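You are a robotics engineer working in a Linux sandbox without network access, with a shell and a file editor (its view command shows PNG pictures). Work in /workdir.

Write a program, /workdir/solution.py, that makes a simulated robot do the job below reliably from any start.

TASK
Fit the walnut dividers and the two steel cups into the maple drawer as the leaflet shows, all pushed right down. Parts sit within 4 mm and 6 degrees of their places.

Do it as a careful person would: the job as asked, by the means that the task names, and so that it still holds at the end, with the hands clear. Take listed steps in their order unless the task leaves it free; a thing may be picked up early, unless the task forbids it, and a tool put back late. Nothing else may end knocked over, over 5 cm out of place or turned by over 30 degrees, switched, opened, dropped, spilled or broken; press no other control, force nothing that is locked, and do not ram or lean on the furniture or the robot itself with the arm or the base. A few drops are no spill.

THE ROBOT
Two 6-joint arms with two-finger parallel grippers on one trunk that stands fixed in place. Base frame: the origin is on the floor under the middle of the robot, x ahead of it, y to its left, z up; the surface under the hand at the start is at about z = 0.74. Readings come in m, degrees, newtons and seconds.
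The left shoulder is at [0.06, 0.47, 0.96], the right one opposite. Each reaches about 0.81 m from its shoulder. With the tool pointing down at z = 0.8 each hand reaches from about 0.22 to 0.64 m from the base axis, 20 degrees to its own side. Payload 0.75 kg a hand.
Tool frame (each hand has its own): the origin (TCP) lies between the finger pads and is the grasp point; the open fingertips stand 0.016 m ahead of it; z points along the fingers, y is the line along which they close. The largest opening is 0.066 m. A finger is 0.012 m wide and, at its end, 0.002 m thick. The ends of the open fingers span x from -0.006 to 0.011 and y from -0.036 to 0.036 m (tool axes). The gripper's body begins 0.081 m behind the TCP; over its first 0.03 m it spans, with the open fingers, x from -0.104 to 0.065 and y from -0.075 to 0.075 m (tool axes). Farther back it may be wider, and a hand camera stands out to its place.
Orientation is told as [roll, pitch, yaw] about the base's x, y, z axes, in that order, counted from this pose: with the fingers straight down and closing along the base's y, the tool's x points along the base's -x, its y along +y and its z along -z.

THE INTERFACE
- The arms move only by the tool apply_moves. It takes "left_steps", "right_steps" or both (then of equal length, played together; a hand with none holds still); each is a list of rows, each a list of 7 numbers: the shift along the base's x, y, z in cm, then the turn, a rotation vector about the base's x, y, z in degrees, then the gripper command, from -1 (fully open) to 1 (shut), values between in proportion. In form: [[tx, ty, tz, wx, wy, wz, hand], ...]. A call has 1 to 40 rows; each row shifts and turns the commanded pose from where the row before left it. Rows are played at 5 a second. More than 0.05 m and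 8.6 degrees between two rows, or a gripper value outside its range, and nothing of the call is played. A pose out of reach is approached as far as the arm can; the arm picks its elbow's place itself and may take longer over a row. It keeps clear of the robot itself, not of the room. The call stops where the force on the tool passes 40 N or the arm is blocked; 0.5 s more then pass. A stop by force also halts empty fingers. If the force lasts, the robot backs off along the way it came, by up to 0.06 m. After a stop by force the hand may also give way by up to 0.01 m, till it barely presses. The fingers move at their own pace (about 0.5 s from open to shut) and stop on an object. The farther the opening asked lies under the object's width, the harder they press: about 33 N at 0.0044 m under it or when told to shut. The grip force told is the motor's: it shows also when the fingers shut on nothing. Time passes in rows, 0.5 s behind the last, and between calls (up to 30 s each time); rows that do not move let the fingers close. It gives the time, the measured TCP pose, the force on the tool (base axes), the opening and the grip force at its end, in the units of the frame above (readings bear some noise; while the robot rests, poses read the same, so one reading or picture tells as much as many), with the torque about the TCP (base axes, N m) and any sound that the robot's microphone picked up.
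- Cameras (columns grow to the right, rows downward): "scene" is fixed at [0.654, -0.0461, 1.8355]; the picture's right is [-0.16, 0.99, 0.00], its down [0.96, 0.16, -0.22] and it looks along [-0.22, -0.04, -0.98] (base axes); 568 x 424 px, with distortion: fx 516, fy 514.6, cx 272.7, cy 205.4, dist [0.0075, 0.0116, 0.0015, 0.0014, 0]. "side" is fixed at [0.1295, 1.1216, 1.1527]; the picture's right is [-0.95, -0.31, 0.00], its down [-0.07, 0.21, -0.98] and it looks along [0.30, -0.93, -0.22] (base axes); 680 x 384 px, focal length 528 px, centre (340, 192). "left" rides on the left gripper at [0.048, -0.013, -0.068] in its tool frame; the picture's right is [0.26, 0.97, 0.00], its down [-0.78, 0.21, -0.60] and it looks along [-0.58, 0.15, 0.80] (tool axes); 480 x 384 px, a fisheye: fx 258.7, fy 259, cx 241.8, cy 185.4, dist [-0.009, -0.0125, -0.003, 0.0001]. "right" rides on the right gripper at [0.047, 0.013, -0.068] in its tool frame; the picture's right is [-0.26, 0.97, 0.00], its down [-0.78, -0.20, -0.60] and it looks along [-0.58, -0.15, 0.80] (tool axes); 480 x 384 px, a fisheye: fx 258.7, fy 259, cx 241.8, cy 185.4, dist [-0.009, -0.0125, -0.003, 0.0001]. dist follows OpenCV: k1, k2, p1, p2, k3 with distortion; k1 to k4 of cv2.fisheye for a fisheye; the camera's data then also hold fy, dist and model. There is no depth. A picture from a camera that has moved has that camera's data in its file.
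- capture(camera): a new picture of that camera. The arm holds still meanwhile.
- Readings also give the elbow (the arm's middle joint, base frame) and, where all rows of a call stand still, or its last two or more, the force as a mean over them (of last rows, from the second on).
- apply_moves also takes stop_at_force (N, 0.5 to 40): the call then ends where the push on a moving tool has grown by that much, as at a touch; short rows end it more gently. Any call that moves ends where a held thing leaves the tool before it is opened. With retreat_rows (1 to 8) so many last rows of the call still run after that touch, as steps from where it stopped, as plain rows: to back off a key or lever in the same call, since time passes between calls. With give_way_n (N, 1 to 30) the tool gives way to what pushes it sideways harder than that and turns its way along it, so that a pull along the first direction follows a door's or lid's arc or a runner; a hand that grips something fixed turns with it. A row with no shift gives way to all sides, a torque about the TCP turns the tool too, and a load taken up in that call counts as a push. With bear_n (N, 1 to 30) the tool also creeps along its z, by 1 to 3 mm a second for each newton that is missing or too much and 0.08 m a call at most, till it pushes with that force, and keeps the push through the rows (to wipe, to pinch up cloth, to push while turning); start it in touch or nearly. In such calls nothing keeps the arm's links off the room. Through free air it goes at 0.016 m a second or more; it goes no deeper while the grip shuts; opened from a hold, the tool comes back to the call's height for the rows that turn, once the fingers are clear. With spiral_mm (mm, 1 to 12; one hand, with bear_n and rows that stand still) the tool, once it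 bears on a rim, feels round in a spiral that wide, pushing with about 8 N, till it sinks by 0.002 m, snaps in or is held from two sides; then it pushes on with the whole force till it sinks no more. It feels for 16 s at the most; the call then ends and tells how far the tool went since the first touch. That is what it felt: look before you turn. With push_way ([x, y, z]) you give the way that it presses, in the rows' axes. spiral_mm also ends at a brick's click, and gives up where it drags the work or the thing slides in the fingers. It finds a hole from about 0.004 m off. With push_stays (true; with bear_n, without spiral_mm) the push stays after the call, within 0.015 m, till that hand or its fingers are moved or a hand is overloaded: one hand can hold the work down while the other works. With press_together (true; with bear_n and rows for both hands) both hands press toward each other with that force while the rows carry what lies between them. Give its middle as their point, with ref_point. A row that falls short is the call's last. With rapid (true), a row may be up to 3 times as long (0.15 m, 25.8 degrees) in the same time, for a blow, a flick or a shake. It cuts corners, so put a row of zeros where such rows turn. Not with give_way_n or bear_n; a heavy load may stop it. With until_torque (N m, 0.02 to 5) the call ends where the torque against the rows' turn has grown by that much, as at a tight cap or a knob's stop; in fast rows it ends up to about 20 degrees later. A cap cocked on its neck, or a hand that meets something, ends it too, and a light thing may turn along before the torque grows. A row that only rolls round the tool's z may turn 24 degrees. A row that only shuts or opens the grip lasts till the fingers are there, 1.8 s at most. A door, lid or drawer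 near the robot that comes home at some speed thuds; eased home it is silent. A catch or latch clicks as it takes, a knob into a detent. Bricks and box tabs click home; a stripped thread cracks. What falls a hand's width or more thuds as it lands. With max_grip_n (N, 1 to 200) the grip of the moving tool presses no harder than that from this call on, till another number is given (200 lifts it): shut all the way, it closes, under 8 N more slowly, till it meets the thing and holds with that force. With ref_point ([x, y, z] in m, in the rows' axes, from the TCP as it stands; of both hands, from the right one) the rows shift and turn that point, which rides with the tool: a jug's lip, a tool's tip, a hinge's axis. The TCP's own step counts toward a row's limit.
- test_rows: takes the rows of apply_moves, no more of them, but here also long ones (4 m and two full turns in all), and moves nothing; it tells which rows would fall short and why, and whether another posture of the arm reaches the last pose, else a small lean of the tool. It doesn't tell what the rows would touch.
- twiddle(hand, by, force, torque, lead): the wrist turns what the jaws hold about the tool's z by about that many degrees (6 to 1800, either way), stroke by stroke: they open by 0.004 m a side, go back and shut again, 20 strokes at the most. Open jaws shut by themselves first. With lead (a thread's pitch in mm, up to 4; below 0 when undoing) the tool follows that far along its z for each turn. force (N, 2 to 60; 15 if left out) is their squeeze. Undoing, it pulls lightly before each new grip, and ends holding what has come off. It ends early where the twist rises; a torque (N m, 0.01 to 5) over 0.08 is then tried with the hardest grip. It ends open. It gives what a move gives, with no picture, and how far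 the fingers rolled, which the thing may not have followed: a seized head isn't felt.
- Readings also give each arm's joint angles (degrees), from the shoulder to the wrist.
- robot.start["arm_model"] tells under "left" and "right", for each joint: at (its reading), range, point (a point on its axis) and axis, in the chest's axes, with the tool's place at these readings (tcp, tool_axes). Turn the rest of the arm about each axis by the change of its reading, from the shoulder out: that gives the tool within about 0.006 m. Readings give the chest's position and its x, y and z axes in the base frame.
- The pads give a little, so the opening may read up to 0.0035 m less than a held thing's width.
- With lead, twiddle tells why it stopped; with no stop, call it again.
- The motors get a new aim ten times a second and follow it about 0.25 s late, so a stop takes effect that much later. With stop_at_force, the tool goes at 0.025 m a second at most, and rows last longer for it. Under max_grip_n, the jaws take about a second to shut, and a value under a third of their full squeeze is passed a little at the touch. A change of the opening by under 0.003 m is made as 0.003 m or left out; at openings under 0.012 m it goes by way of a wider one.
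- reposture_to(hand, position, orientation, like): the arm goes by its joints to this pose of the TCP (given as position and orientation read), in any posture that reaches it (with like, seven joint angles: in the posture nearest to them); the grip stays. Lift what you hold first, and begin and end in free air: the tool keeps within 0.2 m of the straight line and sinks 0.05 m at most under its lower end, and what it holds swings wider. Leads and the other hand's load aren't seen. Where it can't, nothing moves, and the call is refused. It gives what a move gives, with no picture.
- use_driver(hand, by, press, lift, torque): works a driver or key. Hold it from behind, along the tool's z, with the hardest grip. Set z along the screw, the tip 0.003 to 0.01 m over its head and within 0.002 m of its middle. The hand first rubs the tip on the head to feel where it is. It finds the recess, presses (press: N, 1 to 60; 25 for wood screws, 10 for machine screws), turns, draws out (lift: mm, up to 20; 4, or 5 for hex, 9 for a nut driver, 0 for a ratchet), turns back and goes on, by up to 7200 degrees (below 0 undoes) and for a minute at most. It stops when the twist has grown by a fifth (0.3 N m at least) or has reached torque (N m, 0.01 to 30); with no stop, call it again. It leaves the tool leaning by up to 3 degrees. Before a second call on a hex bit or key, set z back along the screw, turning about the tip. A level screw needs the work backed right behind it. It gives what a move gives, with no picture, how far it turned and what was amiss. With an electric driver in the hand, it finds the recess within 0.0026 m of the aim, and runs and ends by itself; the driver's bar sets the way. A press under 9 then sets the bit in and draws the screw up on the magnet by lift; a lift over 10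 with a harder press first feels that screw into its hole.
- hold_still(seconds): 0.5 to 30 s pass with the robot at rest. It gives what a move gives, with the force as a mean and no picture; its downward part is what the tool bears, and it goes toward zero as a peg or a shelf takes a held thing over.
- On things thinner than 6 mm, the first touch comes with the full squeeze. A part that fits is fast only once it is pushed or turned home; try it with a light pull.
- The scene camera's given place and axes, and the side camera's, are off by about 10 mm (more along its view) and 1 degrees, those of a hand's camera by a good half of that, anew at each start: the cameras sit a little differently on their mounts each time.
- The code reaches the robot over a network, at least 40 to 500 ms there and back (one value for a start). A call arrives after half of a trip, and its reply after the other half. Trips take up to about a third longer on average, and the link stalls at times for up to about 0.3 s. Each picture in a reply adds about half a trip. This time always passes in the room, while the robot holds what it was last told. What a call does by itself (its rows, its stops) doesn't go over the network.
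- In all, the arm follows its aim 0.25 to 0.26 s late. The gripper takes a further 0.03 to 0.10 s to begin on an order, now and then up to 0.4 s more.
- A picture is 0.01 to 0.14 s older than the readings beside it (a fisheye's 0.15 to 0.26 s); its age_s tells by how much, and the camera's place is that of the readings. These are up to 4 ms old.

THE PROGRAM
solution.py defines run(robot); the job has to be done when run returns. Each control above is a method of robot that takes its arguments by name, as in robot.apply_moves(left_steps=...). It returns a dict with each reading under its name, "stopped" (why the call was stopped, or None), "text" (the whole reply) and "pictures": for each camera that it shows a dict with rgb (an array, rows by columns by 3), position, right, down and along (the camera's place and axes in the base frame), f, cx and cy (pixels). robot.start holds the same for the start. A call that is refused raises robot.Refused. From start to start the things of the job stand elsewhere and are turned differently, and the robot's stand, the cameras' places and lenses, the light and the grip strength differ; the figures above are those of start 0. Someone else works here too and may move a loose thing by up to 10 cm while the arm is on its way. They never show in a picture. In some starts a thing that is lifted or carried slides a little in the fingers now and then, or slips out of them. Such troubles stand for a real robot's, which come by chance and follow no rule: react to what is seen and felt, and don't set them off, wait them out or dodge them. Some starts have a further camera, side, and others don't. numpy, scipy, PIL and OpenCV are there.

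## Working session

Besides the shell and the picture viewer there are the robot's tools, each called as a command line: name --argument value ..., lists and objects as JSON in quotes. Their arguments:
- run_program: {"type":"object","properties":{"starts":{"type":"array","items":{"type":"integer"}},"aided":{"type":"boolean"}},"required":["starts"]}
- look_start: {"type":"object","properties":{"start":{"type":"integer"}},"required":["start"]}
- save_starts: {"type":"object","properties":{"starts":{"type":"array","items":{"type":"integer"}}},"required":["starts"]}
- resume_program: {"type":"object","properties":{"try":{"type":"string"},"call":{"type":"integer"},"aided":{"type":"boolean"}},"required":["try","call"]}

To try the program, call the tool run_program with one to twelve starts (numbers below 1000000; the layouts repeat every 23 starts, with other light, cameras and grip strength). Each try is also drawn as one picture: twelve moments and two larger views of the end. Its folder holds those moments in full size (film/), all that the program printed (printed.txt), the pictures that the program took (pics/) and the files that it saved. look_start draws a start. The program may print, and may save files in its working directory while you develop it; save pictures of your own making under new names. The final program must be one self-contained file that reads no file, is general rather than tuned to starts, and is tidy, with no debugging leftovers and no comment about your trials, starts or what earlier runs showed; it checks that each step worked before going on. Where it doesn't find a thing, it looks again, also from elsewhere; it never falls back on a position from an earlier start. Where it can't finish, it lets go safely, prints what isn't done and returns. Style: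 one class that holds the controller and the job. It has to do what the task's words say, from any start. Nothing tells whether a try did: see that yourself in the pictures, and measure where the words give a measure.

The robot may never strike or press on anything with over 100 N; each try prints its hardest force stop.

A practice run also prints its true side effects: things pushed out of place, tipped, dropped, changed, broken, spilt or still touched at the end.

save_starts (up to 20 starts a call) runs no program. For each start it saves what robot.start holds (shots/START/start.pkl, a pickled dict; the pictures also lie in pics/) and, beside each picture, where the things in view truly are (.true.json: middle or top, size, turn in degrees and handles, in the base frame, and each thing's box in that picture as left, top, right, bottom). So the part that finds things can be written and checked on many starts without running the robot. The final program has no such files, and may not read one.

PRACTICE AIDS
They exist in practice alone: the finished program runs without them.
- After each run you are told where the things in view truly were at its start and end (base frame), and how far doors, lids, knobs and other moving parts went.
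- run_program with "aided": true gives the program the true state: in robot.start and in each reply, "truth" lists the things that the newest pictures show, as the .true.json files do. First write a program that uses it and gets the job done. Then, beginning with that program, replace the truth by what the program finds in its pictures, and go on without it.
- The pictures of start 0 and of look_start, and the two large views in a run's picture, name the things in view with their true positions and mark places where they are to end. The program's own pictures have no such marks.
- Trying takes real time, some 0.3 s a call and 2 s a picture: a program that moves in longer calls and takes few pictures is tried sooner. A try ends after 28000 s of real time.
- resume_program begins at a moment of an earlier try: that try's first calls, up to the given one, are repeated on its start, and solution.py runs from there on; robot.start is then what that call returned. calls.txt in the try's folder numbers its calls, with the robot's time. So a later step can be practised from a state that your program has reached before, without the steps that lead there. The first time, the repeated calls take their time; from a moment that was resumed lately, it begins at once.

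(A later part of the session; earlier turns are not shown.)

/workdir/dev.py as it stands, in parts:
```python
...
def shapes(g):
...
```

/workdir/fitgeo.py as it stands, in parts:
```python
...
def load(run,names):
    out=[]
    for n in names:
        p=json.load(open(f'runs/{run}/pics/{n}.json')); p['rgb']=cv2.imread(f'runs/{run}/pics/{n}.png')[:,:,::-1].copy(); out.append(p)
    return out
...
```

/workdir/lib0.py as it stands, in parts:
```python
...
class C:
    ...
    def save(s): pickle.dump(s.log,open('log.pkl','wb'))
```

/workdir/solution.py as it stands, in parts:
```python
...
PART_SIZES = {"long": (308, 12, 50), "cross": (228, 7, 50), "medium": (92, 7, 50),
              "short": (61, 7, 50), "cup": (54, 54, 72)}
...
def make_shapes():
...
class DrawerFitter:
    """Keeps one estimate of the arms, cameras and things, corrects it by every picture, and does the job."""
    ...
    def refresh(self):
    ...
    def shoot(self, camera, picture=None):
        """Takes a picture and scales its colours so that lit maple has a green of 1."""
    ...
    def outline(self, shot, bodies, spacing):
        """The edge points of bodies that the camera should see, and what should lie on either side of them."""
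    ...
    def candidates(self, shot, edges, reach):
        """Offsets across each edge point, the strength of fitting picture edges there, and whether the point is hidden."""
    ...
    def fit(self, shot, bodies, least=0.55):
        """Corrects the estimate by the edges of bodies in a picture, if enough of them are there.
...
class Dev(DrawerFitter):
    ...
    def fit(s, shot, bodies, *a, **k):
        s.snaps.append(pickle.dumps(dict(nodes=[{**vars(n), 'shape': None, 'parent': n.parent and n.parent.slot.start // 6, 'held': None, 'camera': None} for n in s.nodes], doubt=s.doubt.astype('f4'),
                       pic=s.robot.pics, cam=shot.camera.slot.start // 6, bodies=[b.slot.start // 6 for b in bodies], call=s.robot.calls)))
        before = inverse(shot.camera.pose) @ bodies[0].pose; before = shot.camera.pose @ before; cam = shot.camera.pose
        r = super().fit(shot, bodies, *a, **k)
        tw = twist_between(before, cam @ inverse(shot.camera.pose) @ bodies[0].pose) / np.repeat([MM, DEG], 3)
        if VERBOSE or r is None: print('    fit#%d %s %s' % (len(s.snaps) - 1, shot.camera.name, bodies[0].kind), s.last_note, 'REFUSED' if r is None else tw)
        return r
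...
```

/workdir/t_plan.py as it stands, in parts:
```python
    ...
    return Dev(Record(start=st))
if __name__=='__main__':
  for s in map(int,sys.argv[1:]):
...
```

```bash
cd /workdir; ls runs/008_start8 runs/008_start8/pics | head -80; cat runs/008_start8/printed.txt
```

```text
runs/008_start8:
calls.txt
film
film.png
pics
printed.txt
snaps.pkl
solution.py

runs/008_start8/pics:
000_left.json
000_left.png
000_right.json
000_right.png
000_scene.json
000_scene.png
000_side.json
000_side.png
005_right.json
005_right.png
008_right.json
008_right.png
010_right.json
010_right.png
016_right.json
016_right.png
018_right.json
018_right.png
020_right.json
020_right.png
023_right.json
023_right.png
025_right.json
025_right.png
027_right.json
027_right.png
030_right.json
030_right.png
032_right.json
032_right.png
034_right.json
034_right.png
037_right.json
037_right.png
040_right.json
040_right.png
045_right.json
045_right.png
047_right.json
047_right.png
049_right.json
049_right.png
055_right.json
055_right.png
057_right.json
057_right.png
059_right.json
059_right.png
062_right.json
062_right.png
065_right.json
065_right.png
068_right.json
068_right.png
070_right.json
070_right.png
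072_right.json
072_right.png
075_right.json
075_right.png
077_right.json
077_right.png
080_right.json
080_right.png
083_right.json
083_right.png
085_right.json
085_right.png
087_right.json
087_right.png
    fit#0 left drawer 303/340 [ 6.2  9.3 -3.1 -0.   1.5  2.9]
    fit#1 left long none REFUSED
    fit#2 left medium 136/165 [-1.   0.   0.1 -0.  -0.   0.1]
    fit#3 right drawer 426/466 [ 0.1  6.1 -0.4 -0.2 -0.7  1.2]
    fit#4 right long 366/440 [ 2.8 -1.8 -0.9 -0.7  0.1 -0.1]
    fit#5 right medium none REFUSED
[0 0s] PLAN ('long', 'cost 0.5', 'right', 's=0 lean=-15 cam=-1', '', '', 'lift', np.float64(0.0), array([  0. , -49.4]))
    fit#6 right long 625/716 [-0.2 -0.6  1.3  0.1 -0.3 -0.1]
    fit#7 right long 602/782 [-0.1 -0.1  0.3  0.4 -0.   0. ]
    fit#8 right long 443/625 [ 0.2  0.   0.   0.1 -0.1 -0. ]
    fit#9 right drawer 218/232 [ 0.6  0.3 -0.9  0.  -0.8 -0. ]
    fit#10 right long 135/247 REFUSED
    fit#11 right drawer 178/192 [ 0.7 -0.3  0.1  0.1  0.1  0. ]
    fit#12 right long 153/247 [-0.1  0.3 -0.  -0.5  0.1  0.3]
[14 30s] hover   [ 1.4  0.  76. ] [ 1.4  1.5 79.8] F [1.  0.4 0.4] inhand [-0.5 -0.1 -0.9  0.1 -0.6 -0.1]
    fit#13 right drawer 174/184 [-0.1 -0.1  0.1 -0.   0.1 -0. ]
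    fit#14 right long 146/247 [0. 0. 0. 0. 0. 0.]
[16 32s] hover   [-0.5 -0.7 68.4] [-0.5 -1.5 68.3] F [0.4 1.1 0.4] inhand [-0.5 -0.1 -0.9  0.2 -0.6 -0.1]
    fit#15 right drawer 178/187 [-0.2  0.1 -0.2  0.   0.1  0. ]
    fit#16 right long 142/245 [ 0.  0.  0.  0.  0. -0.]
[18 34s] hover   [ 0.3 -0.4 68.9] [ 0.3 -0.6 69.8] F [-3.4 -2.1 -0.6] inhand [-0.5 -0.  -0.9  0.2 -0.5 -0.1]
[19 36s] blind   [-0.5  1.2 57.5] [-0.5  1.4 57.2] F [-0.9  0.8  0. ] inhand [-0.5 -0.  -0.9  0.2 -0.5 -0.1]
    fit#17 right drawer 190/201 [ 0.2 -0.2 -0.1  0.   0.  -0. ]
    fit#18 right long 152/244 [-0.   0.   0.   0.1  0.   0. ]
[20 36s] sink 0  [-0.7  0.8 57.7] [-0.7  1.1 57.2] F [-0.9  0.8  0. ] inhand [-0.4 -0.  -1.   0.2 -0.5 -0.1]
[21 38s] blind   [-0.9  1.2 46.3] [-0.9  1.2 45.8] F [0.3 1.1 0. ] inhand [-0.4 -0.  -1.   0.2 -0.5 -0.1]
    fit#19 right drawer 208/219 [ 0.3  0.  -0.1  0.   0.  -0. ]
    fit#20 right long 158/245 [-0.  -0.  -0.   0.1  0.  -0. ]
[22 38s] sink 0  [-0.9  0.8 46.4] [-0.9  0.9 45.7] F [0.3 1.1 0. ] inhand [-0.4 -0.1 -1.   0.2 -0.4 -0.1]
[23 40s] blind   [-1.1  0.4 35. ] [-1.1  1.1 34.3] F [0.6 0.2 0.4] inhand [-0.4 -0.1 -1.   0.2 -0.4 -0.1]
    fit#21 right drawer 201/209 [-0.2 -0.2 -0.  -0.   0.1  0. ]
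    fit#22 right long 149/242 [ 0.   0.   0.  -0.1  0.   0. ]
[24 40s] sink 0  [-1.3  0.6 34.9] [-1.3  1.3 34.4] F [0.6 0.2 0.4] inhand [-0.4 -0.  -1.   0.2 -0.4 -0.1]
[25 42s] blind   [-0.9  0.9 22.4] [-0.9  1.3 22. ] F [-0.9  1.   0.6] inhand [-0.4 -0.  -1.   0.2 -0.4 -0.1]
    fit#23 right drawer 176/180 [ 0.3 -0.2 -0.2 -0.   0.1 -0. ]
    fit#24 right long 142/239 [ 0.  -0.   0.   0.1  0.1  0. ]
[26 42s] sink 0  [-1.1  0.5 22.9] [-1.1  1.2 21.9] F [-0.9  1.   0.6] inhand [-0.4 -0.  -1.   0.2 -0.3 -0.1]
[27 45s] blind   [-0.   0.8 10.8] [-0.   1.3  9.8] F [ 0.2  0.4 -0.6] inhand [-0.4 -0.  -1.   0.2 -0.3 -0.1]
    fit#25 right drawer 145/150 [ 0.1 -0.2  0.  -0.   0.   0. ]
    fit#26 right long 134/247 REFUSED
[28 45s] sink 0  [-0.2  0.7 10.7] [-0.2  1.2  9.7] F [ 0.2  0.4 -0.6] inhand [-0.4 -0.  -1.   0.2 -0.3 -0.1]
[29 47s] blind   [-0.8  0.9 -0.4] [-0.8  1.  -1.4] F [-3.1 -4.   1.3] inhand [-0.4 -0.  -1.   0.2 -0.3 -0.1]
    fit#27 right drawer 116/122 [-0.1 -0.1 -0.4 -0.   0.  -0. ]
    fit#28 right long 84/197 REFUSED
[30 47s] sink 0  [-0.9  0.9 -0. ] [-0.9  1.1 -1.2] F [-3.1 -4.   1.3] inhand [-0.4 -0.  -1.   0.2 -0.3 -0.1]
    fit#29 right drawer 339/410 [-0.6  0.9  0.2  0.1  0.   0.1]
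[33 50s] seated  [-0.7  0.4 -0.5] [-0.7  0.4 -0.7] F [-0.1  0.1 -1.3] inhand 
[33 50s] PLAN ('long', 'cost 1.0', 'right', 's=10 lean=-22 cam=-1', '', '', 'lift', np.float64(0.0), array([ 0. , 18.8]))
    fit#30 right long 515/563 [ 0.3  0.7  1.5  0.1 -0.  -0.1]
    fit#31 right long 500/664 [ 0.  -0.3  0.1  0.  -0.1  0. ]
    fit#32 right long 445/602 [ 0.3  0.4 -0.1  0.1 -0.1 -0. ]
    fit#33 right drawer 395/418 [-0.5 -1.2 -1.4 -0.2 -0.2  0. ]
    fit#34 right long 155/251 [ 0.1  0.  -4.5  1.   0.7 -0.2]
    fit#35 right drawer 411/430 [ 0.5 -0.   0.   0.1  0.  -0. ]
    fit#36 right long 153/244 [-0.  -0.1  0.   0.2  0.1 -0. ]
[46 76s] hover   [ 2.1 -3.1 71.8] [ 2.1 -1.1 75.3] F [ 1.4 -0.3  0.1] inhand [-2.2  0.   3.4  0.6  1.5  0.3]
    fit#37 right drawer 399/429 [ 0.1  0.  -0.2  0.   0.  -0.1]
    fit#38 right long 161/244 [-0.   0.1 -0.1 -0.2  0.   0. ]
[48 78s] hover   [ 0.8  0.4 65.7] [ 0.8  0.2 66.9] F [ 0.5  0.9 -0.7] inhand [-2.1  0.   3.5  0.6  1.3  0.3]
    fit#39 right drawer 402/429 [-0.1 -0.1 -0.1 -0.  -0.   0. ]
    fit#40 right long 154/245 [-0.  -0.  -0.1 -0.   0.   0. ]
[50 80s] hover   [ 0.5  0.4 68.5] [ 0.5 -1.  69.8] F [ 0.1 -0.6 -2.7] inhand [-2.2 -0.   3.6  0.7  1.3  0.3]
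[52 83s] blind   [ 0.8  0.1 55.4] [ 0.8 -0.8 55.9] F [-1.2 -0.5  1. ] inhand [-2.2 -0.   3.6  0.7  1.3  0.3]
    fit#41 right drawer 388/423 [ 0.1  0.1  0.1  0.  -0.   0. ]
    fit#42 right long 151/245 [-0.  -0.1  0.2  0.1  0.   0. ]
[53 83s] sink 0  [ 0.9  0.1 55.7] [ 0.9 -0.9 55.7] F [-1.2 -0.5  1. ] inhand [-2.2 -0.   3.4  0.7  1.4  0.3]
[54 85s] blind   [-0.5  0.9 49. ] [-0.5  0.  47.9] F [-2.1 -0.4  0.5] inhand [-2.2 -0.   3.4  0.7  1.4  0.3]
    fit#43 right drawer 380/419 [-0.  -0.3 -0.1  0.   0.  -0. ]
    fit#44 right long 160/244 [-0. -0.  0. -0.  0.  0.]
[55 85s] sink 0  [-0.7  0.9 49.1] [-0.7  0.  48.1] F [-2.1 -0.4  0.5] inhand [-2.2 -0.   3.4  0.7  1.3  0.3]
[56 88s] blind   [ 0.5  0.8 40. ] [ 0.5 -0.6 38.4] F [-1.2 -0.1  0.6] inhand [-2.2 -0.   3.4  0.7  1.3  0.3]
    fit#45 right drawer 366/403 [ 0.3  0.1  0.2  0.  -0.  -0. ]
    fit#46 right long 152/246 [ 0.  -0.1  0.2  0.1  0.   0.1]
[57 88s] sink 0  [ 0.6  0.3 40.3] [ 0.5 -0.6 38.1] F [-1.2 -0.1  0.6] inhand [-2.2 -0.   3.1  0.8  1.5  0.3]
[58 90s] blind   [ 0.6  0.6 32.1] [ 0.6 -0.7 31. ] F [-2.  -1.6  0.7] inhand [-2.2 -0.   3.1  0.8  1.5  0.3]
    fit#47 right drawer 330/363 [ 0.2 -0.  -0.1  0.   0.  -0. ]
    fit#48 right long 145/246 [ 0. -0. -0. -0.  0. -0.]
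[59 90s] sink 0  [ 0.6  0.3 32.1] [ 0.6 -0.7 31.1] F [-2.  -1.6  0.7] inhand [-2.2 -0.   3.1  0.8  1.5  0.3]
[60 92s] blind   [-0.9  0.9 27. ] [-0.9  0.2 24.8] F [-1.3 -0.9  0.9] inhand [-2.2 -0.   3.1  0.8  1.5  0.3]
    fit#49 right drawer 302/335 [ 0.1 -0.2  0.  -0.  -0.   0. ]
    fit#50 right long 148/247 [-0.  -0.  -0.   0.1  0.   0.1]
[61 92s] sink 0  [-1.1  0.7 27.4] [-1.1  0.1 24.3] F [-1.3 -0.9  0.9] inhand [-2.2 -0.   3.2  0.8  1.6  0.2]
[62 95s] blind   [-1.   1.2 20.9] [-1.  -0.1 18.9] F [-2.  -1.7  1.8] inhand [-2.2 -0.   3.2  0.8  1.6  0.2]
    fit#51 right drawer 281/310 [ 0.  -0.  -0.1 -0.   0.  -0. ]
    fit#52 right long 163/246 [0.  0.1 0.4 0.6 0.1 0.1]
[63 95s] sink 0  [-1.3  1.  23.1] [-1.4  0.1 17.6] F [-2.  -1.7  1.8] inhand [-2.   0.   2.8  1.   2.3  0.2]
[64 101s] blind   [ 0.8  1.  18.2] [ 0.8 -0.8 17.1] F [ 0.2  0.3 -2.4] inhand [-2.   0.   2.8  1.   2.3  0.2]
    fit#53 right drawer 265/292 [-0.   0.   0.2  0.  -0.   0. ]
    fit#54 right long 149/242 [0.  0.2 0.4 1.  0.1 0.1]
[65 101s] sink 1  [ 0.3  0.6 20.9] [ 0.2 -0.4 14.8] F [ 0.2  0.3 -2.4] inhand [-1.7  0.1  2.5  1.1  3.2  0.2]
[66 108s] blind   [ 1.7  0.4 13.7] [ 1.7 -1.4 13. ] F [-0.9  0.1 -3.3] inhand [-1.7  0.1  2.5  1.1  3.2  0.2]
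    fit#55 right drawer 245/278 [-0.6 -0.4 -0.3 -0.1  0.1 -0.1]
    fit#56 right long 129/244 REFUSED
[67 108s] sink 2  [ 1.3  0.8 14.1] [ 1.3 -0.7 13.2] F [-0.9  0.1 -3.3] inhand [-1.7  0.1  2.5  1.2  3.2  0.2]
[68 110s] blind   [-0.8  1.1  9.5] [-0.8  0.1  6.8] F [0.7 0.3 1.9] inhand [-1.7  0.1  2.5  1.2  3.2  0.2]
    fit#57 right drawer 226/251 [-0.1 -0.  -0.  -0.   0.  -0. ]
    fit#58 right long 129/253 REFUSED
[69 110s] sink 0  [-0.9  1.1  9.5] [-0.9  0.3  6.9] F [0.7 0.3 1.9] inhand [-1.7  0.1  2.5  1.2  3.2  0.2]
[70 112s] blind   [1.2 1.2 4.1] [1.2 0.2 2.1] F [-2.8 -2.9  2.5] inhand [-1.7  0.1  2.5  1.2  3.2  0.2]
    fit#59 right drawer 215/240 [ 0.1  0.  -0.   0.   0.  -0. ]
    fit#60 right long 139/240 [-0.   0.4  0.2  1.6  0.1 -0.1]
[71 112s] sink 0  [0.2 1.2 8.7] [-0. -0. -2.] F [-2.8 -2.9  2.5] inhand [-1.2  0.   2.4  1.2  4.9  0.3]
[72 119s] blind   [1.6 1.1 2.6] [ 1.6 -0.2  0.6] F [-1.8 -0.7  1. ] inhand [-1.2  0.   2.4  1.2  4.9  0.3]
    fit#61 right drawer 218/238 [ 0.2 -0.1 -0.1  0.   0.  -0. ]
    fit#62 right long 174/240 [-0.1  0.5  0.1  2.1  0.1 -0.2]
[73 119s] sink 1  [0.1 1.2 8.4] [-0.2 -1.  -4.7] F [-1.8 -0.7  1. ] inhand [-0.6 -0.1  2.4  1.2  6.9  0.5]
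[74 125s] blind   [0.5 0.8 2.5] [ 0.4 -1.1  0.9] F [-3.1 -2.4  1. ] inhand [-0.6 -0.1  2.4  1.2  6.9  0.5]
    fit#63 right drawer 211/228 [ 0.  -0.1  0.3  0.   0.  -0. ]
    fit#64 right long 174/240 [-0.   0.5  0.2  2.   0.1 -0.1]
[75 125s] sink 2  [-0.9  1.   7.8] [-1.1 -1.4 -4.3] F [-3.1 -2.4  1. ] inhand [-0.1 -0.1  2.3  1.1  8.9  0.7]
[76 132s] blind   [0.4 1.1 2.3] [ 0.4 -1.   0.6] F [-3.1 -4.   3.1] inhand [-0.1 -0.1  2.3  1.1  8.9  0.7]
    fit#65 right drawer 194/226 [-0.1  0.  -0.2  0.   0.  -0. ]
    fit#66 right long 167/237 [-0.   0.5  0.2  1.8  0.1 -0.1]
[77 132s] sink 3  [-0.7  1.3  7.5] [-1.  -1.1 -3.9] F [-3.1 -4.   3.1] inhand [ 0.5 -0.1  2.3  1.1 10.7  0.8]
    fit#67 right drawer 382/433 [-1.7 -0.7 -0.1 -0.1  0.1 -0.1]
    fit#68 right long 166/253 [ 0.1  0.1 -0.8  0.5 -0.1  0.1]
[79 134s] hover   [ 0.6 -1.1 68.4] [ 0.6 -0.3 66.9] F [ 2.3  1.6 -2.6] inhand [ 0.4  0.   3.   1.  11.2  0.6]
    fit#69 right drawer 386/429 [ 0.2 -0.   0.   0.  -0.1 -0.1]
    fit#70 right long 155/245 [ 0.   0.  -0.1 -0.1 -0.1  0. ]
[81 136s] hover   [-0.5 -1.1 71.3] [-0.5  0.4 71.6] F [-3.8 -3.2 -1.5] inhand [ 0.4  0.   3.1  0.9 11.1  0.6]
    fit#71 right drawer 400/433 [-0.1  0.1  0.2  0.  -0.  -0. ]
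    fit#72 right long 156/238 [-0.   0.  -0.2 -0.1 -0.1  0. ]
[83 138s] hover   [-2.   0.8 74.4] [-2.   1.7 72.3] F [-2.7 -2.8 -1.9] inhand [ 0.4  0.   3.2  0.9 11.   0.5]
[85 141s] blind   [ 1.7 -0.1 59.2] [ 1.7 -0.3 58.8] F [-1.2 -4.2  7.6] inhand [ 0.4  0.   3.2  0.9 11.   0.5]
    fit#73 right drawer 381/419 [-0.   0.  -0.3  0.  -0.  -0. ]
    fit#74 right long 160/241 [-0.  -0.1  0.2 -0.3  0.1  0. ]
[86 141s] sink 0  [ 1.9 -0.3 58.7] [ 1.9 -0.2 60.2] F [-1.2 -4.2  7.6] inhand [ 0.3  0.   3.   1.  10.6  0.5]
[87 144s] blind   [ 1.6  1.5 60. ] [ 1.6  0.9 58.2] F [-5.4 -6.4 16.2] inhand [ 0.3  0.   3.   1.  10.6  0.5]
    fit#75 right drawer 384/420 [ 0.6 -0.1 -0.1  0.  -0.  -0.1]
    fit#76 right long 128/247 REFUSED
[88 144s] sink 0  [ 1.5  0.9 60. ] [ 1.5  0.6 58.3] F [-5.4 -6.4 16.2] inhand [ 0.3  0.   3.   1.  10.6  0.5]
[89 150s] blind   [ 0.  -0.9 48.8] [ 0.  -1.5 49.8] F [ 0.6  1.2 -0.4] inhand [ 0.3  0.   3.   1.  10.6  0.5]
    fit#77 right drawer 365/412 [-0.7 -0.1  0.2 -0.   0.   0.1]
    fit#78 right long 142/246 [ 0.  -0.2  0.1 -0.8 -0.   0. ]
[90 150s] sink 1  [ 0.5 -0.2 46.7] [ 0.5 -0.8 51.8] F [ 0.6  1.2 -0.4] inhand [0.2 0.  2.9 1.  9.9 0.4]
[91 153s] blind   [ 0.1  0.7 39.4] [ 0.1  0.4 39.1] F [-0.3  0.8 -0.1] inhand [0.2 0.  2.9 1.  9.9 0.4]
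    fit#79 right drawer 356/406 [ 0.2 -0.2  0.2  0.  -0.   0. ]
    fit#80 right long 153/248 [ 0.   0.   0.3  0.2  0.  -0.1]
[92 153s] sink 0  [-0.2  0.8 40. ] [-0.2  0.1 38.6] F [-0.3  0.8 -0.1] inhand [ 0.3  0.1  2.6  1.  10.1  0.5]
[93 155s] blind   [ 0.2  0.6 27.3] [ 0.2 -0.4 26.3] F [-0.3  0.7 -1.9] inhand [ 0.3  0.1  2.6  1.  10.1  0.5]
    fit#81 right drawer 333/368 [ 0.1 -0.  -0.   0.  -0.  -0. ]
    fit#82 right long 136/246 [-0.   0.  -0.1 -0.  -0.1 -0. ]
[94 155s] sink 0  [ 0.1  0.6 27. ] [ 0.1 -0.5 26.4] F [-0.3  0.7 -1.9] inhand [ 0.2  0.1  2.7  1.  10.1  0.5]
[95 157s] blind   [-1.   0.8 18.1] [-1.   0.2 17. ] F [-3.2 -2.1  0.5] inhand [ 0.2  0.1  2.7  1.  10.1  0.5]
    fit#83 right drawer 251/290 [-0.2 -0.3 -0.3 -0.   0.   0. ]
    fit#84 right long 140/247 [ 0.  -0.   0.3  0.5  0.   0. ]
[96 157s] sink 0  [-1.4  0.9 20.1] [-1.5  0.4 16.3] F [-3.2 -2.1  0.5] inhand [ 0.3  0.1  2.4  1.  10.5  0.5]
[97 160s] blind   [-0.1  1.  11.3] [-0.1  0.2  9.6] F [-2.2 -0.4 -0.5] inhand [ 0.3  0.1  2.4  1.  10.5  0.5]
    fit#85 right drawer 234/258 [ 0.3  0.1  0.4  0.1 -0.  -0. ]
    fit#86 right long 123/245 REFUSED
[98 160s] sink 0  [-0.   0.6 10.8] [-0.  -0.   9.4] F [-2.2 -0.4 -0.5] inhand [ 0.3  0.1  2.4  1.  10.5  0.5]
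[99 162s] blind   [-1.   0.8  3.4] [-1.   0.3  1.4] F [-4.3 -3.4  2.7] inhand [ 0.3  0.1  2.4  1.  10.5  0.5]
    fit#87 right drawer 197/222 [-0.  -0.1  0.   0.   0.   0. ]
    fit#88 right long 181/249 [-0.1  0.3  0.4  1.3  0.2 -0.2]
[100 162s] sink 0  [-1.9  1.3  7.2] [-2.  -0.5 -1.8] F [-4.3 -3.4  2.7] inhand [ 0.7 -0.   2.1  1.  11.8  0.8]
[101 168s] blind   [0.1 1.3 2.5] [ 0.1 -0.2  0.5] F [-1.3 -0.2  4. ] inhand [ 0.7 -0.   2.1  1.  11.8  0.8]
    fit#89 right drawer 179/225 [ 0.4  0.1  0.1  0.  -0.   0. ]
    fit#90 right long 174/236 [-0.1  0.4 -0.   1.5  0.  -0.1]
[102 168s] sink 1  [-0.7  1.1  6.3] [-0.8 -0.8 -3.5] F [-1.3 -0.2  4. ] inhand [ 1.  -0.1  2.2  1.  13.3  0.9]
[103 175s] blind   [-0.5  0.9  2.2] [-0.5 -1.   0. ] F [-3.4 -4.   2.7] inhand [ 1.  -0.1  2.2  1.  13.3  0.9]
    fit#91 right drawer 172/222 [-0.  0.  0.  0. -0.  0.]
    fit#92 right long 180/235 [-0.   0.3  0.1  1.4  0.  -0. ]
[104 175s] sink 2  [-1.3  1.1  6. ] [-1.5 -1.1 -3.6] F [-3.4 -4.   2.7] inhand [ 1.3 -0.1  2.2  1.  14.7  1. ]
[105 181s] blind   [0.2 1.2 2.2] [ 0.1 -1.  -0.3] F [-6.  -4.8  4.1] inhand [ 1.3 -0.1  2.2  1.  14.7  1. ]
    fit#93 right drawer 178/232 [-0.1  0.1 -0.1  0.   0.  -0. ]
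    fit#94 right long 157/228 [0.  0.3 0.2 1.2 0.  0. ]
[106 181s] sink 3  [-0.5  1.2  5.8] [-0.6 -0.9 -3.3] F [-6.  -4.8  4.1] inhand [ 1.6 -0.1  2.1  1.  15.9  1. ]
    fit#95 right drawer 390/428 [-0.9 -0.1 -0.1 -0.1  0.  -0.1]
    fit#96 right long 142/235 [ 0.1 -0.1 -0.9  0.8 -0.2  0. ]
[108 184s] hover   [ 0.9  0.3 73.2] [ 0.8  0.5 68.9] F [ 1.  1. -1.] inhand [ 1.4  0.   2.9  0.8 16.7  0.9]
    fit#97 right drawer 389/419 [-0.4  0.1 -0.  -0.   0.   0. ]
    fit#98 right long 143/225 [ 0.  -0.1 -0.2 -0.2 -0.1  0.1]
[110 186s] hover   [ 0.5  0.1 69.8] [ 0.5  1.1 71.2] F [-2.4 -2.4 -1.1] inhand [ 1.3  0.   3.1  0.7 16.5  0.8]
    fit#99 right drawer 386/416 [-0.1  0.   0.1  0.  -0.   0. ]
    fit#100 right long 139/223 [-0.  -0.1 -0.4 -0.2 -0.2  0.1]
[112 188s] hover   [-0.2 -0.6 63.2] [-0.2 -0.3 64.4] F [ 6.9  6.4 -0.9] inhand [ 1.1 -0.   3.5  0.5 16.3  0.7]
[113 190s] blind   [-1.5  1.6 61.9] [-1.5  3.2 59.7] F [2.8 4.  3.1] inhand [ 1.1 -0.   3.5  0.5 16.3  0.7]
    fit#101 right drawer 368/406 [ 0.3 -0.1 -0.2  0.  -0.  -0. ]
    fit#102 right long 159/219 [-0.  -0.1 -0.3 -0.2 -0.1  0.2]
[114 190s] sink 0  [-1.5  0.8 61.2] [-1.5  3.5 60.1] F [2.8 4.  3.1] inhand [ 1.  -0.1  3.8  0.5 16.1  0.5]
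[115 196s] blind   [-2.   1.4 62. ] [-2.   1.7 58.9] F [2.6 3.1 6.9] inhand [ 1.  -0.1  3.8  0.5 16.1  0.5]
    fit#103 right drawer 375/408 [ 0.   0.1  0.   0.  -0.  -0. ]
    fit#104 right long 145/221 [-0.  -0.   0.2  0.  -0.1  0.3]
[116 196s] sink 1  [-1.9  0.7 62.2] [-1.9  2.5 59.1] F [2.6 3.1 6.9] inhand [ 1.  -0.1  3.6  0.5 16.1  0.2]
[117 203s] blind   [-1.2  1.7 62.4] [-1.3  3.  60.3] F [1.3 1.1 0.7] inhand [ 1.  -0.1  3.6  0.5 16.1  0.2]
    fit#105 right drawer 380/412 [-0.  -0.1 -0.1 -0.   0.   0. ]
    fit#106 right long 131/217 [-0.1 -0.1 -0.7 -0.5  0.   0.4]
[118 203s] sink 2  [-1.   0.6 60.4] [-1.  4. 61.] F [1.3 1.1 0.7] inhand [ 0.8 -0.1  4.3  0.6 15.6 -0.2]
[119 210s] blind   [-0.4 -0.6 56.9] [-0.5  0.3 56. ] F [-2.4 -2.6 -1.7] inhand [ 0.8 -0.1  4.3  0.6 15.6 -0.2]
    fit#107 right drawer 354/410 [-0.2 -0.2  0.1 -0.   0.  -0. ]
    fit#108 right long 126/215 [-0.   0.3 -0.1  2.1 -0.2 -0. ]
[120 210s] sink 3  [-1.7 -0.3 62.4] [-1.9  0.6 50.1] F [-2.4 -2.6 -1.7] inhand [ 1.  -0.2  4.4  0.3 17.7 -0.3]
Traceback (most recent call last):
  File "solution.py", line 949, in run
    try: job.run()
         ~~~~~~~^^
  File "solution.py", line 885, in run
    self.fit_next(place.kind)
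    ~~~~~~~~~~~~~^^^^^^^^^^^^
  File "solution.py", line 880, in fit_next
    self.insert(plan)
    ~~~~~~~~~~~^^^^^^
  File "solution.py", line 857, in insert
    self.slide(arm, tool(place.mouth + 8 * MM))
    ~~~~~~~~~~^^^^^^^^^^^^^^^^^^^^^^^^^^^^^^^^^
  File "solution.py", line 621, in slide
    raise RuntimeError(f"the {arm.name} arm does not reach")
RuntimeError: the right arm does not reach
real 286 cpu 22 pics 55
```

View /workdir/runs/008_start8/film.png

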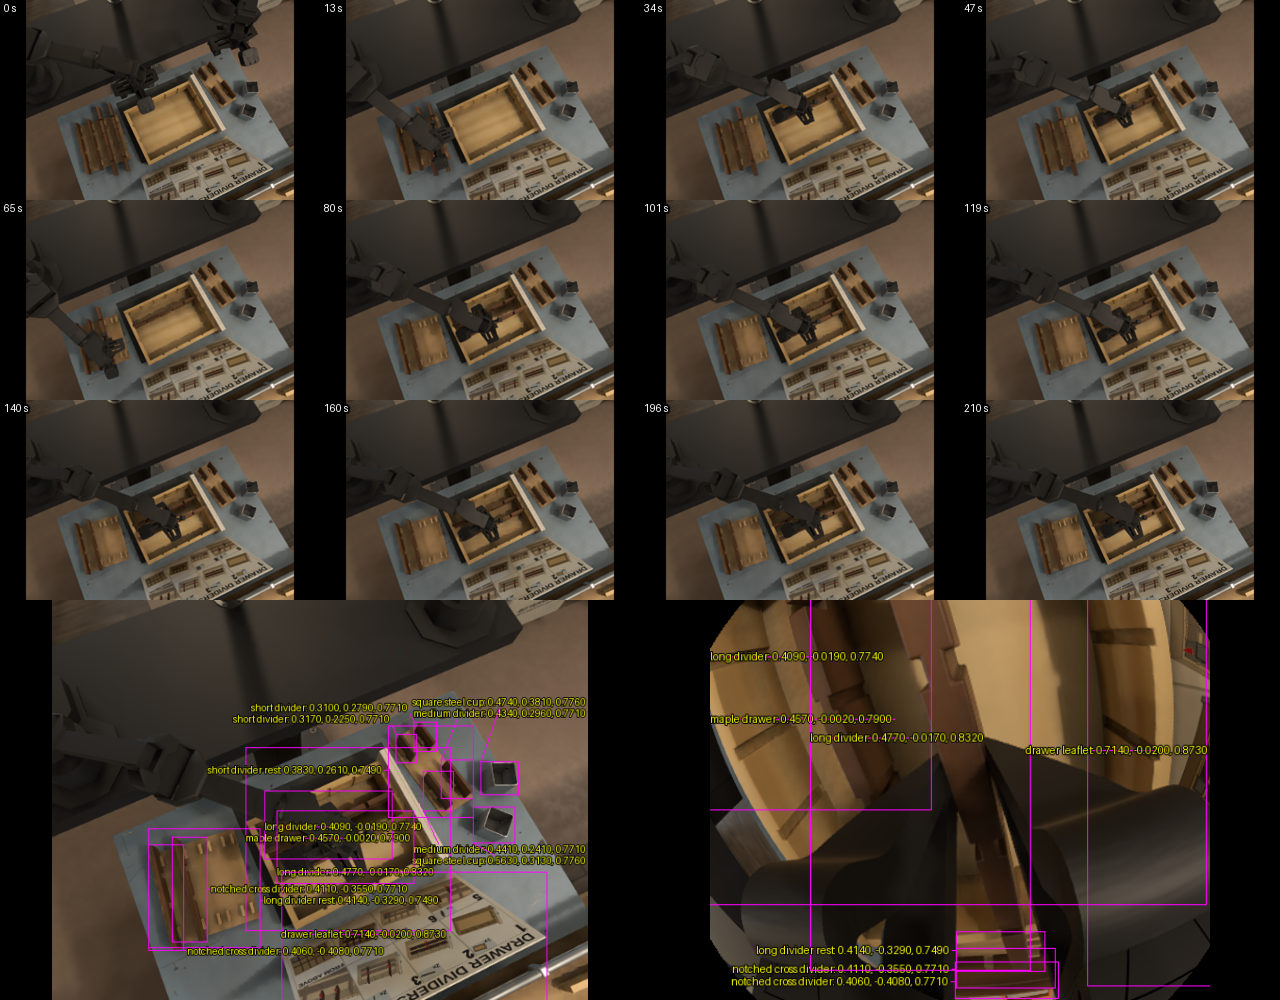

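```bash
cd /workdir; cat > ov.py <<'EOF'
"""ov.py RUN fit# fit# ... [-s scale] [-c cols] [-r] : overlays of the estimate after each fit (state before next fit if same picture, else refit)"""
import sys, pickle, json, glob, os, importlib.util
import numpy as np, cv2
from PIL import Image
import solution as S
from solution import *
def load_pic(run, n):
    fs = sorted(f for f in glob.glob(f'{run}/pics/*.png') if not os.path.basename(f).startswith('000'))
    return fs[n - 1]
def pic(f):
    d = json.load(open(f[:-4] + '.json')); d['rgb'] = np.array(Image.open(f).convert('RGB')); return d
def restore(run, snaps, i):
    sn = pickle.loads(snaps[i])
    j = S.DrawerFitter.__new__(S.Dev); j.shapes = make_shapes(); j.snaps = []; j.moves = []
    j.nodes = [Record(**n) for n in sn['nodes']]; j.doubt = sn['doubt'].astype(float); j.doubt = (j.doubt + j.doubt.T) / 2
    w, V = np.linalg.eigh(j.doubt); j.doubt = (V * np.maximum(w, 1e-14)) @ V.T
    for n in j.nodes:
        n.parent = None if n.parent is None else j.nodes[n.parent]; n.shape = j.shapes.get(n.kind)
    j.arms = [n for n in j.nodes if n.kind == 'hand']
    for a in j.arms:
        a.camera = [n for n in j.nodes if n.parent is a and n.kind == 'camera'][0]
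        a.held = ([n for n in j.nodes if n.parent is a and n.kind != 'camera'] + [None])[0]
    j.drawer = ([n for n in j.nodes if n.kind == 'drawer'] + [None])[0]; j.parts = [n for n in j.nodes if n.kind in PART_SIZES]
    j.robot = Record(pics=0, calls=0); j.refresh()
    cam = j.nodes[sn['cam']]
    f = load_pic(run, sn['pic']) if sn['pic'] else f'{run}/pics/000_{cam.name}.png'
    return j, j.shoot(cam, pic(f)), [j.nodes[b] for b in sn['bodies']], f
def draw(j, shot, bodies, scale=2, lines=True, gamma=0.7):
    im = cv2.resize((255 * (shot.picture['rgb'] / 255.) ** gamma).astype('u1'), None, fx=scale, fy=scale, interpolation=cv2.INTER_CUBIC)
    if lines:
        e = j.outline(shot, bodies, 5)
        if len(e.pixels):
            _, st, ex, hid = j.candidates(shot, e, 3); ok = ((st > .25) & (abs(ex) < 1)).any(1)
            for p, o, h in zip(e.pixels, ok, hid):
                cv2.circle(im, tuple(np.round(((p + .5) * scale - .5) * 16).astype(int)), 14, (0, 255, 0) if o else (0, 120, 255) if h else (255, 0, 0), -1, cv2.LINE_AA, 4)
    return im[::-1, ::-1].copy() if shot.camera.parent else im
def sheet(ims, cols, out):
    h = max(i.shape[0] for i in ims); w = max(i.shape[1] for i in ims); rows = -(-len(ims) // cols)
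    o = np.zeros((rows * h, cols * w, 3), 'u1')
    for k, i in enumerate(ims): o[k // cols * h:k // cols * h + i.shape[0], k % cols * w:k % cols * w + i.shape[1]] = i
    Image.fromarray(o).save(out)
if __name__ == '__main__':
    import argparse
    ap = argparse.ArgumentParser(); ap.add_argument('run'); ap.add_argument('fits', nargs='+', type=int); ap.add_argument('-s', type=float, default=2); ap.add_argument('-c', type=int, default=2)
    ap.add_argument('-r', action='store_true'); ap.add_argument('-b', action='store_true'); ap.add_argument('-a', action='store_true'); a = ap.parse_args()
    run = glob.glob(f'runs/{a.run}*')[0]; snaps = pickle.load(open(run + '/snaps.pkl', 'rb'))[0]; ims = []
    for i in a.fits:
        j, shot, bodies, f = restore(run, snaps, i)
        if not a.b and not a.r: j.fit(shot, bodies, 0)
        im = draw(j, shot, [j.drawer] + j.parts if a.a else bodies, a.s, not a.r)
        cv2.putText(im, f'#{i} {os.path.basename(f)}', (5, 15), 0, .5, (255, 255, 0)); ims.append(im)
    sheet(ims, a.c, 'tmp/ov.png')
EOF
python ov.py 008 28 52 62 66 -a -s 1.7
```

```text
    fit#0 right long 84/197 [-0.2 -0.  -0.  -0.1 -0.1 -0.2]
    fit#0 right long 163/246 [0.  0.1 0.4 0.6 0.1 0.1]
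    fit#0 right long 174/240 [-0.1  0.5  0.1  2.1  0.1 -0.2]
    fit#0 right long 167/237 [-0.   0.5  0.2  1.8  0.1 -0.1]
```

View /workdir/tmp/ov.png

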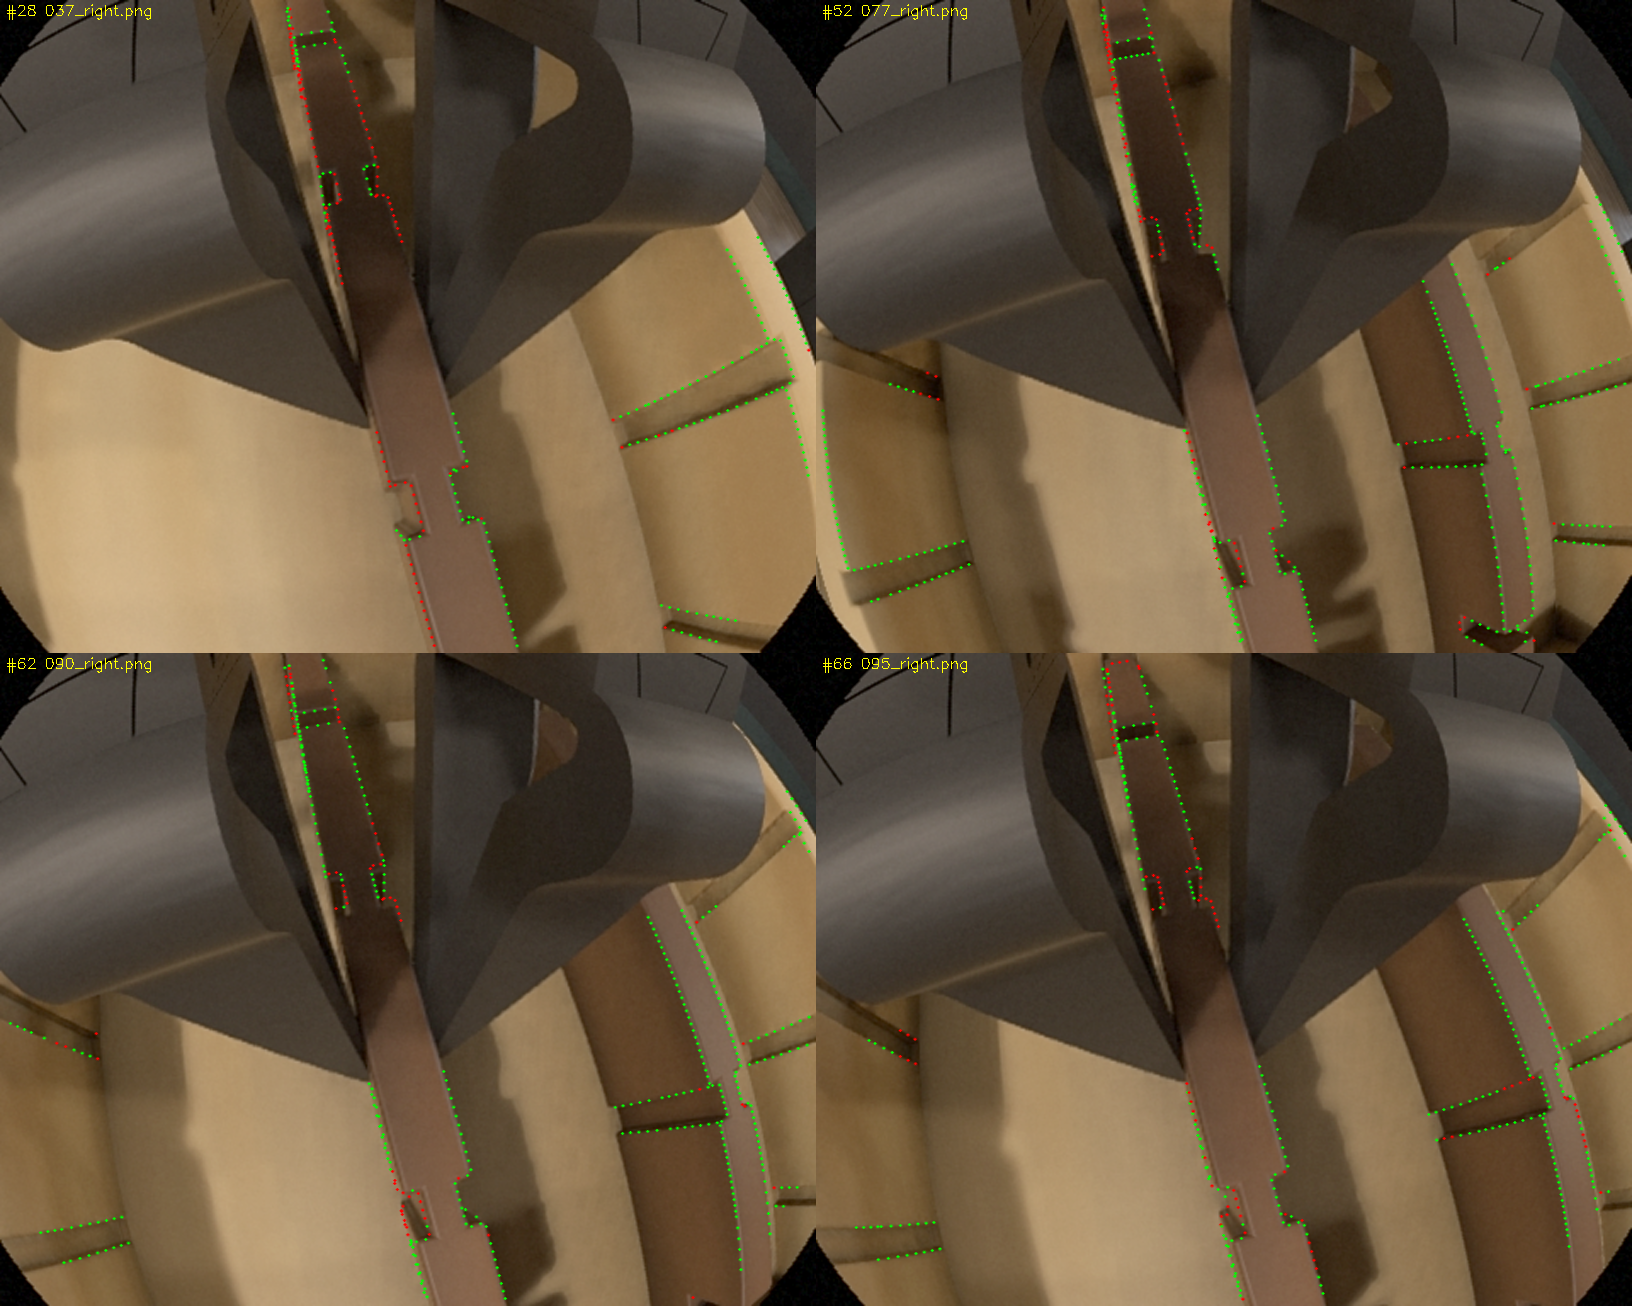

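```bash
cd /workdir; python - <<'EOF'
from ov import *
run='runs/008_start8'
ims=[]
for f,(x0,y0,x1,y1) in [('037',(190,230,340,384)),('037',(140,0,290,154)),('010',(190,230,340,384)),('090',(190,230,340,384))]:
    im=np.array(Image.open(f'{run}/pics/{f}_right.png').convert('RGB'))[::-1,::-1][y0:y1,x0:x1]
    ims.append(cv2.resize((255*np.clip(im/170.,0,1)**.7).astype('u1'),None,fx=5,fy=5,interpolation=cv2.INTER_LANCZOS4))
sheet(ims,2,'tmp/z.png')
EOF
```

```text
(no output)
```

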